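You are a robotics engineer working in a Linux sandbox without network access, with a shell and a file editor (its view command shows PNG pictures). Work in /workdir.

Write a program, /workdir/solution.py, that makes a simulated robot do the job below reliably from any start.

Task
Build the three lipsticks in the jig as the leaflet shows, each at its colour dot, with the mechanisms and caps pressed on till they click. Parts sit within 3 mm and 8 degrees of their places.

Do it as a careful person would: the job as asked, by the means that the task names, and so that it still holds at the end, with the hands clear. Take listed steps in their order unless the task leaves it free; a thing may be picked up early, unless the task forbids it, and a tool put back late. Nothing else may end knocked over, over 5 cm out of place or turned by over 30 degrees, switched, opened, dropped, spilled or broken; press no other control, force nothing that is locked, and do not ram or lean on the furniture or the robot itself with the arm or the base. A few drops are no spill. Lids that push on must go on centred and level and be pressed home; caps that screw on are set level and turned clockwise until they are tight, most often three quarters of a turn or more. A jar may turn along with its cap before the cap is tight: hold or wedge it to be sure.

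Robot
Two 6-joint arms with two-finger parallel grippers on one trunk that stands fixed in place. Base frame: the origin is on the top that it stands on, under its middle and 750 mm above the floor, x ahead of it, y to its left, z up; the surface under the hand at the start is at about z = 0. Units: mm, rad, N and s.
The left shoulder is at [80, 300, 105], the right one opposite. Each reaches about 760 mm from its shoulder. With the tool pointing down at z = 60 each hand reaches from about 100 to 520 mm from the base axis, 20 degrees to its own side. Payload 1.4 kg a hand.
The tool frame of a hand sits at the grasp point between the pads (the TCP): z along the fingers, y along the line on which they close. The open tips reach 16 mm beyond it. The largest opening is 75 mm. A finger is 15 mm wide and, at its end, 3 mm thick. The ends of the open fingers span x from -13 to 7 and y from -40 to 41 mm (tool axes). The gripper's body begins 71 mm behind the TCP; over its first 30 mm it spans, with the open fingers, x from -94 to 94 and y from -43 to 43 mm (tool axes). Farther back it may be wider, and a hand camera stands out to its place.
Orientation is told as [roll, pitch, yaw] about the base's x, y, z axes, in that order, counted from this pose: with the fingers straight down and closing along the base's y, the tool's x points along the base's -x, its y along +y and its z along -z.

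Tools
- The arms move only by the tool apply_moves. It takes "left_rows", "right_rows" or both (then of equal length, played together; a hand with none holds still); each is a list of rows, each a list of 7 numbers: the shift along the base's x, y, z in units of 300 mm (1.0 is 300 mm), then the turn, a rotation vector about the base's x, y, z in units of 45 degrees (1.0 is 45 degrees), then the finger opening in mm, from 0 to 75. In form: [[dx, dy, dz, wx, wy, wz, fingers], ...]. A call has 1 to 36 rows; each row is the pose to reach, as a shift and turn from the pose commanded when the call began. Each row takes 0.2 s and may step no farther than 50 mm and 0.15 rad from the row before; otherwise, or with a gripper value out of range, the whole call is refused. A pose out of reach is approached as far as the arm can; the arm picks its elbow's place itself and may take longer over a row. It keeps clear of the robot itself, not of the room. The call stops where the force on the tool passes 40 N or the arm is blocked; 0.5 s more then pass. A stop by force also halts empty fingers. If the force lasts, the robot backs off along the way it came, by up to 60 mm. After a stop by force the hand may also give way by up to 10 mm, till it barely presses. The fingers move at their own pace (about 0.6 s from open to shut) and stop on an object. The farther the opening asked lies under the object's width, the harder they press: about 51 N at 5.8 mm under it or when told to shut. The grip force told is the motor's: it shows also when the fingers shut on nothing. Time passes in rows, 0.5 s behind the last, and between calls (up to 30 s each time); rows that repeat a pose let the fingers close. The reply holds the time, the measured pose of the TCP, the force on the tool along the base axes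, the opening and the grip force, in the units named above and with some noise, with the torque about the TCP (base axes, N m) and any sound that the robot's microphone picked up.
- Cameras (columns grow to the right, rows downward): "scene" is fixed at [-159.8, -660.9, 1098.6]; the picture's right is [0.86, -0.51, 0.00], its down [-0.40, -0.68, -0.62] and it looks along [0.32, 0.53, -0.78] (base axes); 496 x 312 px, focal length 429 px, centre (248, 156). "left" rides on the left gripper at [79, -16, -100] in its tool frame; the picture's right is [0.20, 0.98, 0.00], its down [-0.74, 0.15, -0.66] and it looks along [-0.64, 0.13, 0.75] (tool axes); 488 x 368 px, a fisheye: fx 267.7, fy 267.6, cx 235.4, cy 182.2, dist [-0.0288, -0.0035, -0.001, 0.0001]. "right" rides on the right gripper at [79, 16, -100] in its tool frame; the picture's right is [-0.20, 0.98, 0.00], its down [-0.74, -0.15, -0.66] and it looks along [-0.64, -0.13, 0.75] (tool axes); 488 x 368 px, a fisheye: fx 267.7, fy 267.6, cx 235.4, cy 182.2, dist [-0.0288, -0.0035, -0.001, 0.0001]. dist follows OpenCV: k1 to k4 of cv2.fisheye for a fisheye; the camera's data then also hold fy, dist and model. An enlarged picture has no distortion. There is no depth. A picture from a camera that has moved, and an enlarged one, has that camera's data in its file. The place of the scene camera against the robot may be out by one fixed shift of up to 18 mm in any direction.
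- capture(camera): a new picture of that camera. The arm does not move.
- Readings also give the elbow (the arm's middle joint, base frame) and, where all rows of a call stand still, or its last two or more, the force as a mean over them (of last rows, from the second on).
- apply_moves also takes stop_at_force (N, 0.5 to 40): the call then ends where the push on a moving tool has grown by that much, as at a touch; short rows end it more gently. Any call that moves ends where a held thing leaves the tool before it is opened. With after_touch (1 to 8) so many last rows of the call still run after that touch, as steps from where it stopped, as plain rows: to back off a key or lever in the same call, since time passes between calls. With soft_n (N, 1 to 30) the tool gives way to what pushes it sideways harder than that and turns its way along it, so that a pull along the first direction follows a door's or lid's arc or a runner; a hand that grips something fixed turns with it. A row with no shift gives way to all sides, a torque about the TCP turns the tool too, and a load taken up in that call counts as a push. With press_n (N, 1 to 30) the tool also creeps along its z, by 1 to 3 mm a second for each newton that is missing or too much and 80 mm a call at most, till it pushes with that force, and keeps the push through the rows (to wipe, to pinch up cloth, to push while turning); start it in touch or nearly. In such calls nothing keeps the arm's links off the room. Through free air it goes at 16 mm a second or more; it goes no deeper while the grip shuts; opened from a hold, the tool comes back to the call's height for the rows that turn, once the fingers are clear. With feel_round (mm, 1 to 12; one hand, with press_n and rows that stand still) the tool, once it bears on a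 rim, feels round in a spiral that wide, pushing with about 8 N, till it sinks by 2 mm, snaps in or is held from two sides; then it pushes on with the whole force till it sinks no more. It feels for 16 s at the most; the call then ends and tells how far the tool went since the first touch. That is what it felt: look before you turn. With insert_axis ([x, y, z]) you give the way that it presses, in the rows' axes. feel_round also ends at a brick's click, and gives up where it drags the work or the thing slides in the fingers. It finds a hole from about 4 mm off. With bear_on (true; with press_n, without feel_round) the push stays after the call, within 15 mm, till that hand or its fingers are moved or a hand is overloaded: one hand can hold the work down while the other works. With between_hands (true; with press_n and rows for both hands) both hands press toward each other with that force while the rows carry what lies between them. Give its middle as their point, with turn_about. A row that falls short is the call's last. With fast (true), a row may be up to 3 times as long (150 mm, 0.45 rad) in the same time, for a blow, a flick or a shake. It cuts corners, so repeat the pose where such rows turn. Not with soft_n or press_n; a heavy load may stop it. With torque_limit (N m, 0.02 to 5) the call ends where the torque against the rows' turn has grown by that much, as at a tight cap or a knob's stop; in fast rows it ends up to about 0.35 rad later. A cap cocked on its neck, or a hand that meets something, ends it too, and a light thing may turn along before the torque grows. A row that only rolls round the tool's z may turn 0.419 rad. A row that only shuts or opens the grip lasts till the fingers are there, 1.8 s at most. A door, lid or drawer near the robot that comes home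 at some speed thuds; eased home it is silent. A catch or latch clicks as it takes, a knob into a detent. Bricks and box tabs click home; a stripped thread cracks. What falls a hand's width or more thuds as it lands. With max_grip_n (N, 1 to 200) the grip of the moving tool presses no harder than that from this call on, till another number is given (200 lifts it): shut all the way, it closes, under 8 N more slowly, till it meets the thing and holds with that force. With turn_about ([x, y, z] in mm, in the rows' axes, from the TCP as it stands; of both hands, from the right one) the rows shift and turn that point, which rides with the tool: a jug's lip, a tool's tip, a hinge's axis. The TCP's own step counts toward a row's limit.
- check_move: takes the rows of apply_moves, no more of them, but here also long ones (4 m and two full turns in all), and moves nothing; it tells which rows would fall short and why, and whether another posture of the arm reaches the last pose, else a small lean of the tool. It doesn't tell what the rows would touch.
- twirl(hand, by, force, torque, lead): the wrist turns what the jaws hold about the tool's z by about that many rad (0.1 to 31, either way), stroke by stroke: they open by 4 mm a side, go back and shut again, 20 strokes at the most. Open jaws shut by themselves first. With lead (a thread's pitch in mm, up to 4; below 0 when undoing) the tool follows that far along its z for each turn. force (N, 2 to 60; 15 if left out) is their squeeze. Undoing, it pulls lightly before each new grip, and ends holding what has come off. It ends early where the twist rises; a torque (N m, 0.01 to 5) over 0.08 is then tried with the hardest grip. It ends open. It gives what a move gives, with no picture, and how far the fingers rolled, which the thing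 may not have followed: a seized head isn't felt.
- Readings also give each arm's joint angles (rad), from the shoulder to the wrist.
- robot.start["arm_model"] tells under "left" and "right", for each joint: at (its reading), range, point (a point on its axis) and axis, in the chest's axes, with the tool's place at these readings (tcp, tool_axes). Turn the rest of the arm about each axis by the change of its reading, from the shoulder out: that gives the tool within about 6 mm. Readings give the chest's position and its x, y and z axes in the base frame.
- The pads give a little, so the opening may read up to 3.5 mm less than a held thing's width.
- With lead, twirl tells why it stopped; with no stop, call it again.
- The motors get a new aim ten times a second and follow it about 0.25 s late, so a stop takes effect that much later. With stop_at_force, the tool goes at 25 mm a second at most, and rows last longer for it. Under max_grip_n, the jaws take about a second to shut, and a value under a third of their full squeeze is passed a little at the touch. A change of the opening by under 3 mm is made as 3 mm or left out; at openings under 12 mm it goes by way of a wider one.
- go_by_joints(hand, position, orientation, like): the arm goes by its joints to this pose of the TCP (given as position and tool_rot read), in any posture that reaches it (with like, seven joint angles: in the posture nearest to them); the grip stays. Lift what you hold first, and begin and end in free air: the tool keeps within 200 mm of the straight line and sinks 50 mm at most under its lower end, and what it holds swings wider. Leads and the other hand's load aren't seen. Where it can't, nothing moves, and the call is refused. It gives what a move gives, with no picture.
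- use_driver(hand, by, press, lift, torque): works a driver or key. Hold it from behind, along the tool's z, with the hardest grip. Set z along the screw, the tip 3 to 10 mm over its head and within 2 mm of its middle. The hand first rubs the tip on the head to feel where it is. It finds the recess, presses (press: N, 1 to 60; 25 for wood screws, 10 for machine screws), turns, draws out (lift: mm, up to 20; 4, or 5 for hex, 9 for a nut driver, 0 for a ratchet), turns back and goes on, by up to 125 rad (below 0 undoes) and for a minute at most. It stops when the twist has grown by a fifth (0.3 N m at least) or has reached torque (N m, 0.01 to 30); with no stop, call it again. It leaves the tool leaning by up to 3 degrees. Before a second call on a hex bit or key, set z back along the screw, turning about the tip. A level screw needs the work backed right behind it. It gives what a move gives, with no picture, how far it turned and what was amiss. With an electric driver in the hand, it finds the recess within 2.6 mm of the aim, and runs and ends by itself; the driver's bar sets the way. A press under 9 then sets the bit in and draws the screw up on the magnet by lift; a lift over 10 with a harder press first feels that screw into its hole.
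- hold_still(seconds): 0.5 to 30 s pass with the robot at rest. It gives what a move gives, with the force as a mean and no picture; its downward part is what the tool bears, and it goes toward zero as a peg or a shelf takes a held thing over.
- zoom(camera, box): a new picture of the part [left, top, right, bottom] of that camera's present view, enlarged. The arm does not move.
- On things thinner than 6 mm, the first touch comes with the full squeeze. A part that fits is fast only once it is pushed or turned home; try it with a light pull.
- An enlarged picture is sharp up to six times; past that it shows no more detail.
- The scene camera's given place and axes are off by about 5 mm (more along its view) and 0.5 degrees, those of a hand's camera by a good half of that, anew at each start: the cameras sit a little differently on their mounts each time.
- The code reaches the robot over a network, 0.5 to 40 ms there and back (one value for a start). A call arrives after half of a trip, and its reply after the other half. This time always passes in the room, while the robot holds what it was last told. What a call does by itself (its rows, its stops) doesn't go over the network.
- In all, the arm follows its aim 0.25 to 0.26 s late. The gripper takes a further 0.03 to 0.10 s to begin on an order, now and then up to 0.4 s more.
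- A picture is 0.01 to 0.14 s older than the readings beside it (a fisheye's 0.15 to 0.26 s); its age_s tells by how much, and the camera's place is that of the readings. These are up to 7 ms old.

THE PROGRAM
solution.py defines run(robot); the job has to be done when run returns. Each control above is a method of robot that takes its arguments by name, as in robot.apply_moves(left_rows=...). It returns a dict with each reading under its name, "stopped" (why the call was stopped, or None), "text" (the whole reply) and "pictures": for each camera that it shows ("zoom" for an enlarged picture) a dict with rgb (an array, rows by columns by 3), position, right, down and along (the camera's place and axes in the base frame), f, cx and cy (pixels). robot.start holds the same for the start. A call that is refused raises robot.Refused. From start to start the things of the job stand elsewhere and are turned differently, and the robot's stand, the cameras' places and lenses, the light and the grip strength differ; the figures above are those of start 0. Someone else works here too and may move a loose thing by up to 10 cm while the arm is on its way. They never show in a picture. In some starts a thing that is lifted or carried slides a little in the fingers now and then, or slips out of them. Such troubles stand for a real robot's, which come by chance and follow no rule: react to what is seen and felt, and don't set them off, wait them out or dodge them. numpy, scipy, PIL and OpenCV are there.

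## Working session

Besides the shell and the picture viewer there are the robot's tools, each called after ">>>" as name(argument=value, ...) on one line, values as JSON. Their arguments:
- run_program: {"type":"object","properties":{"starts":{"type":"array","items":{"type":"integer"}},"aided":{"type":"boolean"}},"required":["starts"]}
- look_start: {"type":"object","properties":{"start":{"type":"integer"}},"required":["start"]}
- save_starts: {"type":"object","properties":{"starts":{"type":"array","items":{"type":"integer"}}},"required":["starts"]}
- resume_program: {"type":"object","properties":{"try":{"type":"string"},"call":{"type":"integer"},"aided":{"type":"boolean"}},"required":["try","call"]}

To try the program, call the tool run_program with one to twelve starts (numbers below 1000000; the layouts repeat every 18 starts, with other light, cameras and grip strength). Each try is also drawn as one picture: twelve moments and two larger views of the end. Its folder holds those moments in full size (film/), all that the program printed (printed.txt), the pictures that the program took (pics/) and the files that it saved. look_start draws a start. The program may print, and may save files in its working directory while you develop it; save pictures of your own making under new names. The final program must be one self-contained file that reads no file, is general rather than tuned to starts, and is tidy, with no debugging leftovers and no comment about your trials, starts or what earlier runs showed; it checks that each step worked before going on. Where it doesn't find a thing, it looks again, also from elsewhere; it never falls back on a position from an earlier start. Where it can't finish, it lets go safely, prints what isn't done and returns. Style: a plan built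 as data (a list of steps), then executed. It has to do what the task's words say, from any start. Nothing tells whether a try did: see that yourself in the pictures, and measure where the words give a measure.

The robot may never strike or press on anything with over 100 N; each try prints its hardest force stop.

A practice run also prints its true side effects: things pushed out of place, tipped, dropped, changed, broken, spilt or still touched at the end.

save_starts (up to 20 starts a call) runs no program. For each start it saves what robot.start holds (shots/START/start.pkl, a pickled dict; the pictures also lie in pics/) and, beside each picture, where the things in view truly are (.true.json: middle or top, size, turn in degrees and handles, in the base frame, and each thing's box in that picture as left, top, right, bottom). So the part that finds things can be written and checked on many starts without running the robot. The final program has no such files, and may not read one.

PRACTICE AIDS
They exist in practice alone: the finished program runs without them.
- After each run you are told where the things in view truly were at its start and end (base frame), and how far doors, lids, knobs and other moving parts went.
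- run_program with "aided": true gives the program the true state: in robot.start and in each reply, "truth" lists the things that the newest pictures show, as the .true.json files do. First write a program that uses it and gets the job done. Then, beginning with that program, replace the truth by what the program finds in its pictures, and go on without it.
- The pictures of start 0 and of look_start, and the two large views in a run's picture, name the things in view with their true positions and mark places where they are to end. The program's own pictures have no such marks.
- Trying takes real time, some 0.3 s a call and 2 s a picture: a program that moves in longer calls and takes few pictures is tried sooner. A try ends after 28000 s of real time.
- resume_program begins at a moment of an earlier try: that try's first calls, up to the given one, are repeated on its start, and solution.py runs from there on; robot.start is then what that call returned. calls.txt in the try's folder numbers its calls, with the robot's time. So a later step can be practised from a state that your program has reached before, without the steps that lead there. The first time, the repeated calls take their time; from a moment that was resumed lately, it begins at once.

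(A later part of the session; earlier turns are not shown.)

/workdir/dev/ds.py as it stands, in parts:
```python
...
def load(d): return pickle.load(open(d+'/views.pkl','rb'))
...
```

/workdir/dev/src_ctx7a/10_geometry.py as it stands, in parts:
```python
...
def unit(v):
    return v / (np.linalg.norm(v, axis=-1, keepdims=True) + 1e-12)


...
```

View /tmp/m.png

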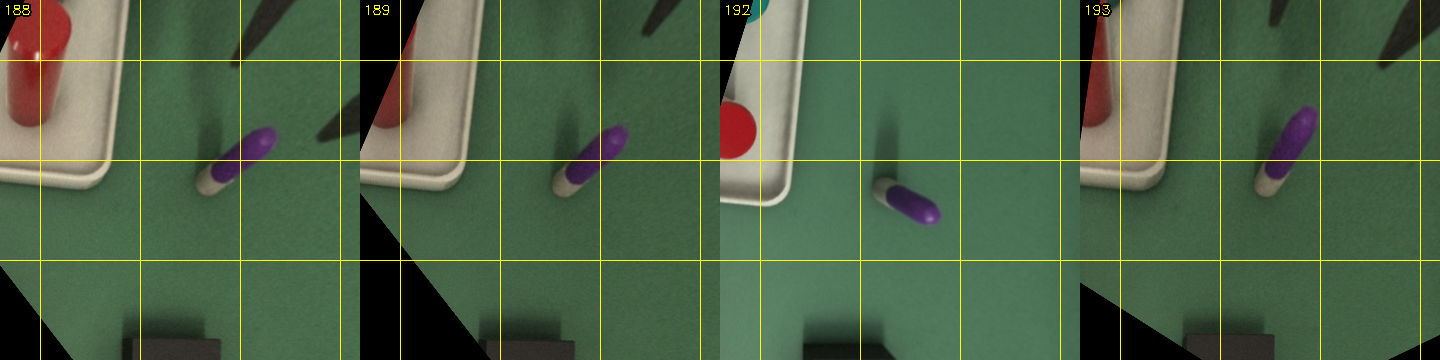

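```bash
cd /workdir/dev; export OMP_NUM_THREADS=1 OPENBLAS_NUM_THREADS=1; cat > far.py <<'E'
from ds import *
rows=[]
for d in sorted(sum((glob.glob(f'/workdir/runs/{r}_*') for r in ('029','030','032','040')),[])):
    V=load(d)['views']
    for i,v in enumerate(V[:-1]):
        a=[f for f in v['fits'] if f['who'] in('pick','grip')]; b=[f for f in V[i+1]['fits'] if f['who'] in('pick','grip')]
        if a and b and v['q'][2]<1.05:
            p0,p1,p2=a[0]['before'][0][1],a[0]['after'][0][1],b[0]['after'][0][1]
            foot=np.array([60,300 if v['side']=='left' else -300]); u=unit(p2[:2]-foot); R=np.array([[u[0],u[1],0],[-u[1],u[0],0],[0,0,1]])
            rows.append((v['q'][2],f"{d[-11:]} {v['tag'][:9]:9} {v['side'][0]} r {np.linalg.norm(p2[:2]-foot):.0f} elb {V[i-1]['q'][2]:.2f} {v['q'][2]:.2f} {V[i+1]['q'][2]:.2f} d1 {(R@(p1-p0)).round(1)} d2 {(R@(p2-p1)).round(1)}"))
for r in sorted(rows)[:22]: print(r[1])
E
python far.py
```

```text
032_start13 16 cap    r r 478 elb 0.65 0.70 0.90 d1 [-2.1 -0.1 -0.3] d2 [-0.3 -2.2  0.3]
/029_start6 11 bullet r r 527 elb 0.62 0.82 1.01 d1 [-7.   6.   1.9] d2 [-3.2  5.1  1.9]
/040_start6 11 bullet r r 528 elb 0.60 0.82 0.99 d1 [-7.3  5.4  2. ] d2 [-3.   5.7  2.9]
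032_start17 10 bullet l r 558 elb 0.61 0.83 0.96 d1 [-0.6 -0.2  0. ] d2 [-0.2  0.5  0.9]
029_start17 10 bullet l r 557 elb 0.70 0.86 0.97 d1 [-0.4  0.   0.2] d2 [-0.9  1.8  0.4]
/040_start6 11 bullet r r 528 elb 0.81 0.86 0.96 d1 [-2.4  0.2  1.8] d2 [-1.4  2.9 -0. ]
/029_start6 11 bullet r r 527 elb 0.86 0.89 1.01 d1 [-2.3  0.7  2.3] d2 [-1.8  2.9 -0.1]
030_start16 8 mechani l r 535 elb 0.93 0.89 0.99 d1 [ 0.1 -1.7 -0.1] d2 [-0.1  0.3  0.1]
/029_start2 14 collar r r 499 elb 0.64 0.92 0.97 d1 [-0.3  0.  -0.1] d2 [ 0.  -0.3  0. ]
030_start16 7 mechani l r 501 elb 0.91 0.95 1.07 d1 [-0.2 -0.7  0.1] d2 [ 0.3  0.1 -0.2]
/029_start3 3 weight  l r 488 elb 0.72 0.97 1.03 d1 [ 0.5 -0.5 -0.2] d2 [-0.   0.2  0.1]
/040_start3 3 weight  l r 488 elb 0.70 0.97 1.04 d1 [ 0.8 -0.8 -0.9] d2 [-0.1 -0.1  0.1]
/030_start8 9 bullet  l r 452 elb 0.89 1.03 1.12 d1 [-0.9 -0.3  0.7] d2 [ 0.6 -0.3 -0.9]
030_start16 6 mechani l r 470 elb 1.01 1.03 1.15 d1 [-0.1 -0.1  0.4] d2 [ 0.1 -2.2 -0.2]
030_start16 14 collar l r 491 elb 0.83 1.05 1.09 d1 [-0.3 -0.2  0.4] d2 [0.2 0.3 0. ]
```

```bash
cd /workdir; wc -l dev/src/*; cat dev/mk.py; cat dev/ed.py
```

```text
  173 dev/src/10_geometry.py
  159 dev/src/20_shapes.py
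  199 dev/src/30_vision.py
  166 dev/src/35_parts.py
  241 dev/src/40_arm.py
  127 dev/src/50_room.py
   84 dev/src/55_calibration.py
   45 dev/src/60_search.py
  360 dev/src/70_handling.py
  170 dev/src/80_job.py
 1724 total
"""mk.py [tail.py] -> solution.py ; without a tail the final program"""
import sys,glob
src=''.join(open(f).read().rstrip('\n')+'\n\n\n' for f in sorted(glob.glob('/workdir/dev/src/*.py'))).rstrip('\n')+'\n'
open('/workdir/dev/sol.py','w').write(src)
for t in sys.argv[1:]: src+='\n\n'+open(t).read()
open('/workdir/solution.py','w').write(src)
print(len(src.splitlines()),'lines')
def sub(f,a,b):
    import glob
    f=glob.glob(f'/workdir/dev/src/{f}*.py')[0] if '/' not in f else f
    s=open(f).read(); assert s.count(a)==1,(f,a,s.count(a)); open(f,'w').write(s.replace(a,b))
def block(f,start,end,new):
    import glob
    f=glob.glob(f'/workdir/dev/src/{f}*.py')[0]
    s=open(f).read(); assert s.count(start)==1,(start,s.count(start)); a=s.index(start); b=s.index(end,a+1) if end else len(s); open(f,'w').write(s[:a]+new+s[b:])
```

```bash
cd /workdir; cat dev/src/10*.py dev/src/20*.py
```

```text
"""Builds three lipsticks in their jig with two soft arms and their hand cameras.

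The arms first calibrate themselves on the jig. Each part is then found, measured, gripped,
measured again in the fingers and lined up with its seat in one picture before it goes in.
Lengths are in mm, angles in rad and forces in N.
"""
import re
from collections import Counter, namedtuple
from contextlib import suppress
from dataclasses import dataclass, field
from itertools import product

import cv2
import numpy as np
from scipy.optimize import least_squares
from scipy.spatial.transform import Rotation

DEG = np.pi / 180
UP = np.array([0.0, 0.0, 1.0])


class Setback(Exception):
    """A step did not work out; the message tells what was seen or felt."""
    weight = 1


class DeadEnd(Setback):
    """A setback after which another try has little hope."""
    weight = 8


# ---------------------------------------------------------------- geometry

def unit(v):
    return v / (np.linalg.norm(v, axis=-1, keepdims=True) + 1e-12)


def turn(rotation_vector):
    return Rotation.from_rotvec(np.array(rotation_vector, float)).as_matrix()


def rotation_vector(matrix):
    return Rotation.from_matrix(matrix).as_rotvec()


def wrap(angle):
    return (angle + np.pi) % (2 * np.pi) - np.pi


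def grid(*axes):
    """All combinations of the values on the axes, one to a row."""
    return np.stack(np.meshgrid(*axes, indexing='ij'), -1).reshape(-1, len(axes)).astype(float)


def span(reach, step):
    count = int(reach / step + 1e-6)
    return np.arange(-count, count + 1) * step


@dataclass
class Pose:
    """A rigid placement, or an array of them."""
    p: np.ndarray
    R: np.ndarray = field(default_factory=lambda: np.eye(3))

    def __post_init__(self):
        self.p = np.array(self.p, float)

    def __matmul__(self, other):
        return Pose(self.p + (self.R @ other.p[..., None])[..., 0], self.R @ other.R)

    def __getitem__(self, index):
        return Pose(self.p[index], self.R[index])

    def inverse(self):
        back = np.swapaxes(self.R, -1, -2)
        return Pose(-(back @ self.p[..., None])[..., 0], back)

    def outward(self, points):
        return np.asarray(points, float) @ self.R.T + self.p

    def inward(self, points):
        return (np.asarray(points, float) - self.p) @ self.R

    def shifted(self, shift):
        return Pose(self.p + shift, self.R)

    def nudged(self, change):
        """Shifted by change[:3] and turned about its own origin by change[3:]."""
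        return Pose(self.p + change[..., :3], turn(change[..., 3:]) @ self.R)

    def change_to(self, other):
        spin = rotation_vector(other.R @ np.swapaxes(self.R, -1, -2))
        return np.concatenate(np.broadcast_arrays(other.p - self.p, spin), -1)

    @property
    def axis(self):
        return self.R[..., 2]

    @property
    def upright(self):
        return self.axis[2] > 0.9


def joined(*series):
    """One array of poses from single poses and arrays of them."""
    return Pose(np.vstack([poses.p for poses in series]), np.vstack([poses.R.reshape(-1, 3, 3) for poses in series]))


def straight(start, goal, step=30.0):
    """Poses that lead from the start straight to the goal."""
    change = start.change_to(goal)
    count = int(max(np.linalg.norm(change[:3]) / step, np.linalg.norm(change[3:]) / 0.11)) + 1
    return start.nudged(np.linspace(0, change, count + 1)[1:])


def attitude(yaw, tilt):
    """Tool axes for fingers that point down and, by the tilt, toward the heading yaw."""
    yaw, tilt = np.broadcast_arrays(yaw, tilt)
    return (turn(np.multiply.outer(yaw, UP)) @ turn(np.multiply.outer(tilt, [0, -1, 0]))
            @ np.diag([-1.0, 1.0, -1.0]))


class Chain:
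    """Kinematics of one arm."""
    JOINTS = [0, 1, 3, 4, 5, 6]

    def __init__(self, model, chest):
        self.home = np.array(model['at'])[self.JOINTS]
        self.limits = np.array(model['range'])[self.JOINTS]
        self.points = np.array(model['point'])[self.JOINTS] + chest
        self.axes = unit(np.array(model['axis'])[self.JOINTS])
        self.tool = Pose(np.add(model['tcp'], chest),
                         turn(rotation_vector(np.transpose(model['tool_axes']))))
        self.foot = self.points[0, :2]

    def links(self, q):
        """The tool's pose, and each joint's place and axis."""
        link, points, axes = Pose(np.zeros(3)), [], []
        for j, (point, axis) in enumerate(zip(self.points, self.axes)):
            spin = turn(np.multiply.outer(q[..., j] - self.home[j], axis))
            link = link @ Pose(point - spin @ point, spin)
            points.append(link.p + link.R @ point)
            axes.append(link.R @ axis)
        return link @ self.tool, np.stack(points, -2), np.stack(axes, -2)

    def polar(self, point):
        x, y = np.moveaxis(np.asarray(point)[..., :2] - self.foot, -1, 0)
        return np.hypot(x, y), np.arctan2(y, x)

    def solve(self, goal):
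        """Joint angles for the goal, limits aside, and whether they meet it."""
        bearing = self.polar(goal.p)[1]
        q = np.tile(self.home, np.shape(bearing) + (1,))
        q[..., 0] += (bearing - self.polar(self.tool.p)[1]) * self.axes[0, 2]
        scale = np.repeat([1.0, 200.0], 3)
        for _ in range(18):
            tool, points, axes = self.links(q)
            error = tool.change_to(goal) * scale
            if np.abs(error).max() < 0.01:
                break
            rates = np.concatenate([np.cross(axes, tool.p[..., None, :] - points), axes], -1) * scale
            step = np.linalg.solve(rates @ np.swapaxes(rates, -1, -2) + 30 * np.eye(6),
                                   rates @ error[..., None])[..., 0]
            q = q + step / np.maximum(1, np.abs(step).max(-1, keepdims=True) / 0.4)
        return q, np.abs(error).max(-1) < 0.5

    def margin(self, q):
        """How far the joints stay from their limits."""
        return np.minimum(q - self.limits[:, 0], self.limits[:, 1] - q).min(-1)



# ---------------------------------------------------------------- shapes
# An outline is an array of points on edges: their places, then their tangents.

def circle(centre, radius, count):
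    angle = 2 * np.pi * (np.arange(count) + 0.5) / count
    cos, sin, zero = np.cos(angle), np.sin(angle), np.zeros(count)
    return np.c_[np.add(centre, radius * np.c_[cos, sin, zero]), -sin, cos, zero]


def line(start, end, count):
    start, end = np.array(start, float), np.array(end, float)
    share = (np.arange(count)[:, None] + 0.5) / count
    return np.c_[start + share * (end - start), np.tile(unit(end - start), (count, 1))]


def placed(edges, pose):
    return np.c_[pose.outward(edges[:, :3]), edges[:, 3:] @ pose.R.T]


class Turned:
    """A round part: its section as (radius, height), the corners of the section that show as
    rims, and the sides of it that show as silhouettes. The origin is in the middle of its foot.
    A polished part on its side mirrors the table, and shows only as a narrower gleam."""

    def __init__(self, section, rims, sides, gleam=None):
        self.section, self.rims, self.sides, self.gleam = np.array(section, float), rims, sides, gleam
        self.radius, self.height = self.section.max(0)
        self.middle = UP * self.height / 2
        self.rim = self.section[self.section[:, 1] > self.height - 2, 0].max() - 0.9
        self.reach = np.hypot(self.radius, self.height / 2)
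        solid = np.zeros((700, 140), np.uint8)
        cv2.fillPoly(solid, [np.round((self.section + [0, 5]) * 10).astype(np.int32)], 1)
        self.solid = cv2.erode(solid, np.ones((3, 3))).astype(bool)

    def contains(self, points):
        column = np.minimum(np.hypot(points[..., 0], points[..., 1]) * 10 + 0.5, 139)
        return self.solid[np.clip(points[..., 2] * 10 + 50.5, 0, 699).astype(int), column.astype(int)]

    def depth(self, rise):
        """How far the part reaches below its middle when its axis has this upward component."""
        r, z = self.section.T
        return np.max(r * np.sqrt(max(0.0, 1 - rise ** 2)) - (z - self.height / 2) * rise)

    def lying(self, heading):
        """The part's pose when it rests on its side over the origin, with its top toward the heading."""
        dip = min(np.arange(9) * DEG, key=lambda dip: self.depth(-np.sin(dip)))
        R = turn(UP * heading) @ turn([0, 90 * DEG + dip, 0])
        return Pose(UP * self.depth(R[2, 2]) - R @ self.middle, R)

    def seen_at(self, pose):
        return Body(self if pose.upright or not self.gleam else self.gleam, pose)

    def outline(self, eye):
        edges = [circle(UP * z, r, int(4 * r) + 12) for r, z in self.section[self.rims]]
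        for k in self.sides:
            (r0, z0), (r1, z1) = self.section[k:k + 2]
            level = r0 + (r1 - r0) * (eye[2] - z0) / (z1 - z0)
            if abs(level) < np.hypot(*eye[:2]):
                for side in (-1, 1):
                    angle = np.arctan2(eye[1], eye[0]) + side * np.arccos(level / np.hypot(*eye[:2]))
                    way = np.array([np.cos(angle), np.sin(angle), 0])
                    edges.append(line(way * r0 + UP * z0, way * r1 + UP * z1, int(abs(z1 - z0) / 1.5) + 1))
        return np.vstack(edges)

    def visible_outline(self, eye):
        edges = self.outline(eye)
        return edges[~blocked(edges[:, :3], eye, Body(self, Pose(np.zeros(3))))]


class Jig:
    """The jig's top, with its origin on the mouth of the middle hole and its dots toward -x."""
    TOP, DEPTH, MOUTH = 19.5, 12.0, 13.3
    HOLES = np.array([[0, 66.0, 0], [0, 0, 0], [0, -66.0, 0]])
    DOTS = HOLES - [25, 0, 0]
    CORNERS = np.array([[-36.0, -112, 0], [28, -112, 0], [28, 112, 0], [-36, 112, 0]])
    middle, reach = np.zeros(3), 120.0

    def contains(self, points):
        x, y, z = np.moveaxis(points, -1, 0)
        return (z < -0.3) & (np.hypot(x, (y + 33) % 66 - 33) > 12.7) & (abs(x + 4) < 32) & (abs(y) < 112)

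    def outline(self, eye=None):
        sides = zip(self.CORNERS, np.roll(self.CORNERS, -1, 0))
        return np.vstack([circle(hole, self.MOUTH, 36) for hole in self.HOLES]
                         + [circle(dot, 6.5, 28) for dot in self.DOTS]
                         + [line(a, b, int(np.linalg.norm(b - a) / 3.5)) for a, b in sides])


class Leaflet:
    """The leaflet that stands behind the jig, with its origin in the middle of its lower edge."""
    CORNERS = np.array([[0, -215.0, 0], [0, 215, 0], [0, 215, 305], [0, -215, 305]])
    USUAL = Pose([205, 0, -Jig.TOP], turn([0, 30 * DEG, 0]))

    def outline(self, eye=None):
        return np.vstack([line(a, b, 50) for a, b in zip(self.CORNERS, np.roll(self.CORNERS, -1, 0))])


class Fingers:
    """The two fingers at an opening, in the tool's frame."""
    BACK = np.array([[5.3, 19.2, -40], [5.0, 7.5, -11.4], [4.6, 3.0, 15.5]])
    FLARE = np.array([[-6.4, 0, 16], [-18.6, 0.1, 2.5], [-47.9, 2.05, -30]])
    TIP = np.array([4.2, 1.5, 17.0])
    PINCH = np.array([-1.0, 0, 16.0])
    middle, reach = np.array([0, 0, -28.0]), 110.0

    def __init__(self, opening):
        self.opening = opening

    def contains(self, points):
        """True within the fingers or the gripper's body, with a margin."""
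        x, y, z = np.moveaxis(points, -1, 0)
        out = abs(y) - self.opening / 2
        thick = np.interp(z, [-70, -11, 16], [34, 8.5, 4])
        finger = (z < 17.6) & (x < 6.5) & (x > 0.9 * z - 22) & (out > 0.04 * (16 - z) - 0.9) & (out < thick)
        return finger | ((z < -58) & (x < 12) & (abs(y) < 62))

    def outline(self, eye=None):
        edges = [line(self.TIP - [0, 0.3, 0], self.TIP + [0, 0.3, 0], 3)]
        for path in (self.BACK, self.FLARE):
            edges += [line(a, b, 20)[2:-2] for a, b in zip(path, path[1:])]
        one = np.vstack(edges) + [0, self.opening / 2, 0, 0, 0, 0]
        return np.vstack([one, one * [1, -1, 1, 1, -1, 1]])


SHAPES = {
    'base': Turned([(0, 0), (11.2, 0), (12, 0.8), (12, 30), (10.8, 30), (10, 29.2), (10, 3), (0, 3)],
                   rims=[2, 3, 4, 5], sides=[2]),
    'weight': Turned([(0, 0), (7.7, 0), (9, 1.35), (9, 10.4), (8, 11.4), (0, 11.4)],
                     rims=[2, 3, 4], sides=[2]),
    'mechanism': Turned([(0, 0), (8.3, 0), (9.75, 1.5), (9.75, 14), (12, 14), (12, 16), (9.7, 16),
                         (9.7, 30.5), (8.4, 32), (8.4, 54), (7.3, 54), (6.5, 53.15), (6.5, 21), (0, 21)],
                        rims=[2, 4, 5, 7, 8, 9, 10, 11], sides=[2],
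                        gleam=Turned([(0, 0), (9.75, 0), (9.75, 14), (7.6, 14), (7.6, 31), (6.5, 31), (6.5, 54),
                                      (0, 54)], rims=[1, 6], sides=[1, 3, 5])),
    'bullet': Turned([(0, 0), (5.6, 0), (6.3, 0.7), (6.3, 11.2), (5.8, 11.2), (5.8, 32.9), (3.7, 37), (0, 39)],
                     rims=[2, 4, 6], sides=[2, 4, 5]),
    'collar': Turned([(10.75, 0), (12, 0), (12, 9), (10.75, 9), (10.05, 8.25), (10.05, 0.65)],
                     rims=[1, 2, 3, 4, 5], sides=[1]),
    'cap': Turned([(10, 0), (12, 0), (12, 38.5), (10.5, 40), (0, 40), (0, 38), (10, 38)],
                  rims=[1, 2, 3], sides=[1]),
}
JIG, LEAFLET = Jig(), Leaflet()
TRAY_FLOOR = 4.0
Body = namedtuple('Body', 'shape pose')


def blocked(points, eye, body):
    """Which of the points the body hides from the eye."""
    points, eye = body.pose.inward(points), body.pose.inward(eye)
    way = unit(eye - points)
    nearest = ((body.shape.middle - points) * way).sum(-1)
    hidden = np.linalg.norm(points + way * nearest[:, None] - body.shape.middle, axis=-1) < body.shape.reach
    start = np.maximum(nearest[hidden] - body.shape.reach, 0.5)
    steps = start[:, None] + np.linspace(0, 2 * body.shape.reach, 130)
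    rays = points[hidden, None] + way[hidden, None] * steps[..., None]
    hidden[hidden] = body.shape.contains(rays).any(-1)
    return hidden
```

```bash
cd /workdir; cat dev/src/30*.py dev/src/35*.py
```

```text
# ---------------------------------------------------------------- pictures

Fit = namedtuple('Fit', 'pose support count covariance')


def spread(shift, spin, axes=np.eye(3)):
    """Covariance of a pose from standard deviations along and about the given axes."""
    frame = np.kron(np.eye(2), axes)
    return frame @ np.diag(np.r_[np.broadcast_to(shift, 3), np.broadcast_to(spin, 3)] ** 2) @ frame.T


def sample(image, pixels, method=cv2.INTER_LINEAR):
    """The image's values at (column, row) places of any array shape."""
    flat = np.clip(pixels.reshape(-1, 2) - 0.5, -9, 9999).astype(np.float32)
    padded = np.pad(flat, ((0, -len(flat) % 512), (0, 0))).reshape(-1, 512, 2)
    values = cv2.remap(image, padded, None, method).reshape(padded.shape[0] * 512, -1)
    return values[:len(flat)].reshape(pixels.shape[:-1] + (-1,))


def edge_field(image):
    """Edge direction at each pixel as (cos, sin) of the doubled angle of its normal. The length is
    near 1 on the crest of a clear edge. Also returns the gradient that counts as mere grain."""
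    gx, gy = (cv2.Sobel(image, -1, *order) / 8 for order in ((1, 0), (0, 1)))
    xx, yy, xy = (gx * gx).sum(-1), (gy * gy).sum(-1), (gx * gy).sum(-1)
    grain = float(max(0.004, 2.5 * np.sqrt(np.percentile((xx + yy)[xx + yy > 0], 35))))
    crest = cv2.dilate(xx + yy, np.ones((5, 5))) + grain ** 2
    return np.dstack([(xx - yy) / crest, 2 * xy / crest]), grain


def doubled(normals):
    return np.stack([normals[..., 0] ** 2 - normals[..., 1] ** 2, 2 * normals[..., 0] * normals[..., 1]], -1)


def displacements(points, origin):
    """How each point moves with each of the six small changes of a pose about origin."""
    swing = np.cross(np.eye(3), (points - origin)[:, None])
    return np.concatenate([np.broadcast_to(np.eye(3), swing.shape), swing], 1)


def shifts(x, y, z=(0.0,)):
    return np.pad(grid(x, y, z), ((0, 0), (0, 3)))


class Picture:
    """An undistorted picture, the pose of its camera and the bodies that stand before all else."""

    def __init__(self, data, camera, screens=()):
        self.camera, self.screens = camera, list(screens)
        self.f, self.centre = data['f'], np.array([data['cx'], data['cy']])
        self.image = cv2.GaussianBlur(data['rgb'].astype(np.float32) / 255, (0, 0), 0.9)
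        self.size = np.array(self.image.shape[1::-1])
        self.field, self.grain = edge_field(self.image)
        self.smooth = {}

    def project(self, points):
        local = self.camera.inward(points)
        return self.centre + self.f * local[..., :2] / np.maximum(local[..., 2:], 1.0)

    def scale(self, point):
        """Pixels to a millimetre at the point."""
        return self.f / max(self.camera.inward(point)[2], 1.0)

    def ground(self, pixels, height):
        """Where the rays of the pixels meet a level plane."""
        rays = np.insert((np.asarray(pixels, float) - self.centre) / self.f, 2, 1.0, -1) @ self.camera.R.T
        return self.camera.p + rays * (self.camera.p[2] - height) / np.maximum(-rays[..., 2:], 0.35)

    def shows(self, points, others=()):
        pixels = self.project(points)
        seen = ((pixels > 4) & (pixels < self.size - 4)).all(-1)
        for body in [*self.screens, *others]:
            seen[seen] = ~blocked(points[seen], self.camera.p, body)
        return seen

    def colour(self, points):
        return np.median(sample(self.image, self.project(points)), 0)

    def outline(self, bodies, others=()):
        """The edges of the bodies that this picture should show."""
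        edges = np.vstack([placed(shape.outline(pose.inward(self.camera.p)), pose) for shape, pose in bodies])
        solid = [body for body in bodies if isinstance(body.shape, (Turned, Jig))]
        return edges[self.shows(edges[:, :3], [*solid, *others])]

    def linearise(self, edges, origin):
        """Pixels and normals of the edges, and how the pixels follow a change of pose about origin."""
        points = edges[:, :3]
        pixels = self.project(points)
        rates = np.stack([(self.project(points + 0.01 * way) - pixels) / 0.01 for way in np.eye(3)], -2)
        along = unit(np.einsum('ni,nij->nj', edges[:, 3:], rates))
        return pixels, along[:, ::-1] * [1, -1], displacements(points, origin) @ rates

    def probe(self, pixels, normals, reach):
        """Distance along each normal to the likeliest edge, and how clear that edge is (0 to 1)."""
        steps = span(reach + 1, 0.5)
        places = pixels[:, None] + normals[:, None] * steps[:, None]
        values = sample(self.image, places, cv2.INTER_CUBIC)
        slope, steps = np.linalg.norm(values[:, 2:] - values[:, :-2], axis=-1), steps[1:-1]
        left, mid, right = slope[:, :-2], slope[:, 1:-1], slope[:, 2:]
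        agree = unit(sample(self.field, places[:, 2:-2])) @ doubled(normals)[..., None]
        clear = (mid >= left) * (mid >= right) * np.clip(2 * agree[..., 0] - 0.8, 0, 1)
        clear = clear * mid ** 2 / (mid ** 2 + self.grain ** 2)
        best = np.argmax(clear * mid ** 0.3 * np.exp(-(steps[1:-1] / reach) ** 2), 1)
        left, mid, right, clear = (a[np.arange(len(pixels)), best] for a in (left, mid, right, clear))
        return steps[best + 1] + 0.25 * (left - right) / np.minimum(left - 2 * mid + right, -1e-9), clear

    def scores(self, edges, origin, changes, step):
        """How well the edges lie on the picture after each of the changes of pose about origin,
        which are a step apart."""
        blur = float(np.clip(np.round(0.8 * step * self.scale(origin)) / 2, 1.5, 6))
        edges = edges[::max(1, len(edges) // 70)]
        wanted = doubled(self.linearise(edges, origin)[1]).astype(np.float32) / len(edges)
        local = self.camera.inward(edges[:, :3]).astype(np.float32)
        moves = (displacements(edges[:, :3], origin) @ self.camera.R).astype(np.float32)
        if blur not in self.smooth:
            self.smooth[blur] = cv2.GaussianBlur(self.field, (0, 0), blur)
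        scores = []
        for some in np.array_split(changes.astype(np.float32), len(changes) // 3000 + 1):
            points = local + np.tensordot(some, moves, (1, 1))
            pixels = self.centre.astype(np.float32) + points[..., :2] * (self.f / np.maximum(points[..., 2:], 1))
            scores.append(np.tensordot(sample(self.smooth[blur], pixels), wanted))
        return np.concatenate(scores)

    def fit(self, bodies, prior, others=(), changes=None, step=1.5):
        """Moves the bodies as one onto the picture's edges. The pose is that of the first body and
        prior is its covariance. The changes are searched first, and the best may be a step off.
        Support is the share of the edges that the picture bears out."""
        expected = pose = bodies[0].pose
        riders = [Body(shape, expected.inverse() @ own) for shape, own in bodies]
        stiffness, scale = np.linalg.inv(prior), self.scale(pose.p)
        sharpness = max(0.4, 0.06 * scale)

        def edges_at(where):
            return self.outline([Body(shape, where @ own) for shape, own in riders], others)

        edges = edges_at(pose)
        if changes is not None and len(edges) >= 12:
            pose = pose.nudged(changes[np.argmax(self.scores(edges, pose.p, changes, step))])
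            edges = edges_at(pose)
        if len(edges) < 12:
            return Fit(expected, 0.0, len(edges), prior)
        own = placed(edges, pose.inverse())
        worth = min(1.0, 60 / len(edges)) / sharpness ** 2
        for reach in np.geomspace(max(4.0, step * scale), 3.75 * sharpness, 6):
            pixels, normals, rates = self.linearise(placed(own, pose), pose.p)
            offset, clear = self.probe(pixels, normals, reach)
            rates = (rates @ normals[..., None])[..., 0]
            change, pull = np.zeros(6), stiffness @ pose.change_to(expected)
            for _ in range(4):
                miss = offset - rates @ change
                weight = worth * clear / (1 + (miss / (0.35 * reach)) ** 2)
                information = stiffness + rates.T @ (rates * weight[:, None])
                change = np.linalg.solve(information, pull + rates.T @ (weight * offset))
            pose = pose.nudged(change)
        support = float(np.mean(clear * np.exp(-(miss / (3 * sharpness)) ** 2)))
        return Fit(pose, support, len(edges), np.linalg.inv(information))

    def from_above(self, height, step):
        """The edge field of a level plane as seen from above, and the place of each of its cells."""
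        corners = self.ground(grid([0, self.size[0]], [0, self.size[1]]), height)
        low = np.maximum(corners.min(0)[:2], [-50, -750])
        high = np.maximum(np.minimum(corners.max(0)[:2], [620, 750]), low + 10 * step)
        x, y = np.meshgrid(np.arange(low[0], high[0], step), np.arange(low[1], high[1], step))
        places = np.dstack([x, y, np.full_like(x, height)])
        pixels = self.project(places)
        inside = ((pixels > 2) & (pixels < self.size - 2)).all(-1)
        top = sample(self.image, np.clip(pixels, 1, self.size - 1))
        return edge_field(top)[0] * inside[..., None].astype(np.float32), places


def match(top_field, edges, step):
    """How well flat edges, given about their origin, meet the field at each of its cells."""
    cells = np.round(edges[:, :2] / step).astype(int)
    half = np.abs(cells).max(0)
    kernel = np.zeros((2 * half[1] + 1, 2 * half[0] + 1, 2), np.float32)
    np.add.at(kernel, (cells[:, 1] + half[1], cells[:, 0] + half[0]), -doubled(edges[:, 3:5]) / len(edges))
    return sum(cv2.filter2D(top_field[..., k], -1, kernel[..., k], borderType=cv2.BORDER_CONSTANT) for k in (0, 1))


def peaks(scores, count, apart):
    """Indices of the highest local maxima."""
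    rows, columns = np.nonzero(scores >= cv2.dilate(scores, np.ones((apart, apart))))
    order = np.argsort(-scores[rows, columns])[:count]
    return list(zip(rows[order], columns[order]))


def find_jig(picture):
    """Searches a whole picture, whose camera may be some degrees off, for the jig."""
    step, guesses = 2.0, []
    top_field, places = picture.from_above(JIG.TOP, step)
    top_field = cv2.GaussianBlur(top_field, (0, 0), 1.2)
    for yaw, size in grid(span(24, 4) * DEG, 1 + span(0.12, 0.04)):
        spin = turn(UP * yaw)
        scores = match(top_field, np.c_[JIG.outline()[:, :3] @ spin.T * size, JIG.outline()[:, 3:] @ spin.T], step)
        for cell in peaks(scores, 2, 15):
            place = picture.camera.p + (places[cell] - picture.camera.p) / size
            guesses.append((scores[cell], Pose(place, spin)))
    guesses.sort(key=lambda guess: -guess[0])
    fits = [picture.fit([Body(JIG, pose)], spread(20.0, 5 * DEG), step=7.0) for _, pose in guesses[:8]]
    return max(fits, key=lambda fit: fit.support * min(1, fit.count / 250))
# ---------------------------------------------------------------- finding parts

@dataclass(eq=False)
class Part:
    kind: str
    colour: str
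    pose: Pose
    support: float = 1.0

    @property
    def shape(self):
        return SHAPES[self.kind]

    @property
    def body(self):
        return Body(self.shape, self.pose)

    @property
    def middle(self):
        return self.pose.outward(self.shape.middle)

    @property
    def top(self):
        return self.pose.outward(UP * self.shape.height)

    def __str__(self):
        return f'{self.colour} {self.kind}'.strip()


def colour_name(rgb, surroundings):
    hue, saturation, value = cv2.cvtColor(np.float32([[rgb]]), cv2.COLOR_RGB2HSV).ravel()
    if saturation * value < 0.18 * value + 0.03:
        return 'black' if value < 0.52 * surroundings.max() else 'steel'
    if hue > 315 or hue < 16:
        return 'red' if saturation > 0.56 else 'pink'
    bands = [(62, 'gold'), (162, 'green'), (198, 'teal'), (250, 'blue'), (315, 'purple')]
    return next(name for limit, name in bands if hue <= limit)


def rings(picture, pose, radii, heights):
    """The colour on circles round a part's axis."""
    return picture.colour(pose.outward(np.vstack([circle(UP * z, r, 16)[:, :3] for r, z in grid(radii, heights)])))


def shell_colour(name):
    name = 'red' if name == 'pink' else name
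    return name if name in ('red', 'black', 'teal') else None


def colour_standing(picture, kind, pose):
    """The colour of a part that stands at the pose, or None if the thing there is not of this kind."""
    shape = SHAPES[kind]
    around = rings(picture, pose, [shape.radius + 9], [0])
    if kind == 'bullet':
        name = colour_name(rings(picture, pose, [2], [18, 22, 26, 30]), around)
        return name if name in ('pink', 'red', 'purple') else None
    core, rim = (rings(picture, pose, radii, [shape.height]) for radii in ([2, 3.5, 5], [shape.rim]))
    hollow = core.sum() < 0.52 * rim.sum()
    name = colour_name(rim if kind in ('collar', 'mechanism') else core, around)
    if kind in ('base', 'cap'):
        return shell_colour(name) if hollow == (kind == 'base') else None
    fitting = {'weight': name == 'steel' and not hollow, 'collar': name == 'gold',
               'mechanism': name in ('steel', 'black', 'blue', 'green')}
    return '' if fitting[kind] else None


def flank(picture, shape, pose, shares=(0.45, 0.55, 0.65, 0.75)):
    """The colour of a part's side that faces the camera, at these shares of its height."""
    facing = pose @ Pose(0.7 * shape.radius * unit(pose.inward(picture.camera.p) * [1, 1, 0]))
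    return rings(picture, facing, [0.3 * shape.radius], np.multiply(shares, shape.height))


def colour_lying(picture, kind, pose):
    """The colour of a part that lies at the pose, or None if the thing there is not of this kind."""
    shape = SHAPES[kind]
    ring = circle(pose.outward(shape.middle), shape.reach + 9, 24)[:, :3]
    around, side = picture.colour(ring), flank(picture, shape, pose)
    if kind in ('base', 'cap'):
        return shell_colour(colour_name(side, np.maximum(around, 0.6)))
    name, foot = colour_name(side, around), colour_name(flank(picture, shape, pose, (0.1, 0.15, 0.2)), around)
    if kind == 'bullet':
        return name if foot == 'steel' and name in ('pink', 'red', 'purple') else None
    if name == foot == ('gold' if kind == 'collar' else 'steel'):
        alike = sum(colour_name(picture.colour(sector), around) == name for sector in np.split(ring, 6))
        return '' if alike < 2 else None
    return None


def right_way_round(picture, part):
    """Whether a lying base or cap shows one of its ends, and that is open or closed as it should be."""
    eye = part.pose.inward(picture.camera.p)
    top = eye[2] > 0
    slant = unit(eye - UP * top * part.shape.height)[2] * np.sign(eye[2])
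    core = rings(picture, part.pose, [2, 4, 6], [top * part.shape.height])
    hollow = core.sum() < 0.6 * flank(picture, part.shape, part.pose).sum()
    return slant > 0.2 and hollow == (top == (part.kind == 'base'))


def in_full_view(picture, shape, pose, others=()):
    ends = np.vstack([circle(UP * z, shape.radius, 12)[:, :3] for z in (0, shape.height)])
    return picture.shows(pose.outward(ends), others).mean() > 0.85


def guesses_for(picture, shape, stance, count):
    """The likeliest poses in a whole picture for a part whose pose over the origin is stance."""
    tile, offsets = 60.0, span(34, 2.0)
    seen = picture.ground(grid(*np.linspace(10, picture.size - 10, 12).T), stance.outward(shape.middle)[2])
    seen = seen[np.linalg.norm(seen - picture.camera.p, axis=-1) < 480]
    guesses = []
    for x, y in np.unique(np.round(seen[:, :2] / tile), axis=0) * tile:
        seen_as, pose = shape.seen_at(stance.shifted([x, y, 0]))
        edges = placed(seen_as.visible_outline(pose.inward(picture.camera.p)), pose)
        scores = picture.scores(edges, pose.p, shifts(offsets, offsets), 2.0).reshape(len(offsets), -1)
        guesses += [(scores[i, j], pose.shifted([offsets[i], offsets[j], 0])) for i, j in peaks(scores, 4, 7)
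                    if 0 < min(i, j) and max(i, j) < len(offsets) - 1]
    return sorted(guesses, key=lambda guess: -guess[0])[:count]


def fit_resting(picture, shape, guess, reach=6.0):
    """Fits a part that stands or lies within reach of the guess, and keeps it as level as that."""
    x, y, yaw = grid(span(reach, 0.75), span(reach, 0.75), span(0 if guess.upright else 9, 3) * DEG).T
    prior = spread([3.0, 3.0, 2.0], np.array([1, 1, 0.1 if guess.upright else 6]) * DEG)
    fit = picture.fit([shape.seen_at(guess)], prior, changes=np.c_[x, y, np.zeros((len(x), 3)), yaw], step=1.0)
    return fit._replace(pose=guess.nudged(guess.change_to(fit.pose) * [1, 1, 1, 0, 0, 1]))


def recognise(picture, kind, guess):
    """The part of this kind that rests near the guess, if there is one. Its support is lower if it was
    seen from afar or lying, and for a base or cap from straight above, where the two look alike."""
    if not in_full_view(picture, SHAPES[kind], guess):
        return None
    fit = fit_resting(picture, SHAPES[kind], guess)
    colour_of = colour_standing if guess.upright else colour_lying
    colour = colour_of(picture, kind, fit.pose) if fit.support > 0.5 else None
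    sight = picture.camera.p - fit.pose.p
    doubt = (max(0.0, np.linalg.norm(sight) - 240) / 700 + 0.1 * (not guess.upright)
             + 0.2 * (guess.upright and kind in ('base', 'cap') and unit(sight)[2] > np.cos(18 * DEG)))
    return None if colour is None else Part(kind, colour, fit.pose, fit.support - doubt)


def standing_parts(picture):
    """The upright parts that a picture may show."""
    found = [recognise(picture, kind, guess) for kind, shape in SHAPES.items()
             for score, guess in guesses_for(picture, shape, Pose(UP * (kind != 'bullet') * TRAY_FLOOR), 10)
             if score > 0.06]
    return [part for part in found if part]


def lying_parts(picture, kind, colour):
    """The parts of this kind and colour that a picture may show on their side."""
    shape = SHAPES[kind]
    guesses = [guess for heading in np.arange(30) * 12 * DEG
               for guess in guesses_for(picture, shape, shape.lying(heading).shifted(UP * TRAY_FLOOR / 2), 12)
               if colour_lying(picture, kind, guess[1]) == colour]
    found = [recognise(picture, kind, guess) for _, guess in sorted(guesses, key=lambda guess: -guess[0])[:16]]
    return [part for part in found
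            if part and part.colour == colour and (kind not in ('base', 'cap') or right_way_round(picture, part))]


def distinct(parts, place, apart):
    """The parts, best first, without those whose place is too near to that of a better one."""
    kept = []
    for part in sorted(parts, key=lambda part: -part.support):
        if all(np.linalg.norm(place(part) - place(other)) > apart for other in kept):
            kept.append(part)
    return kept
```

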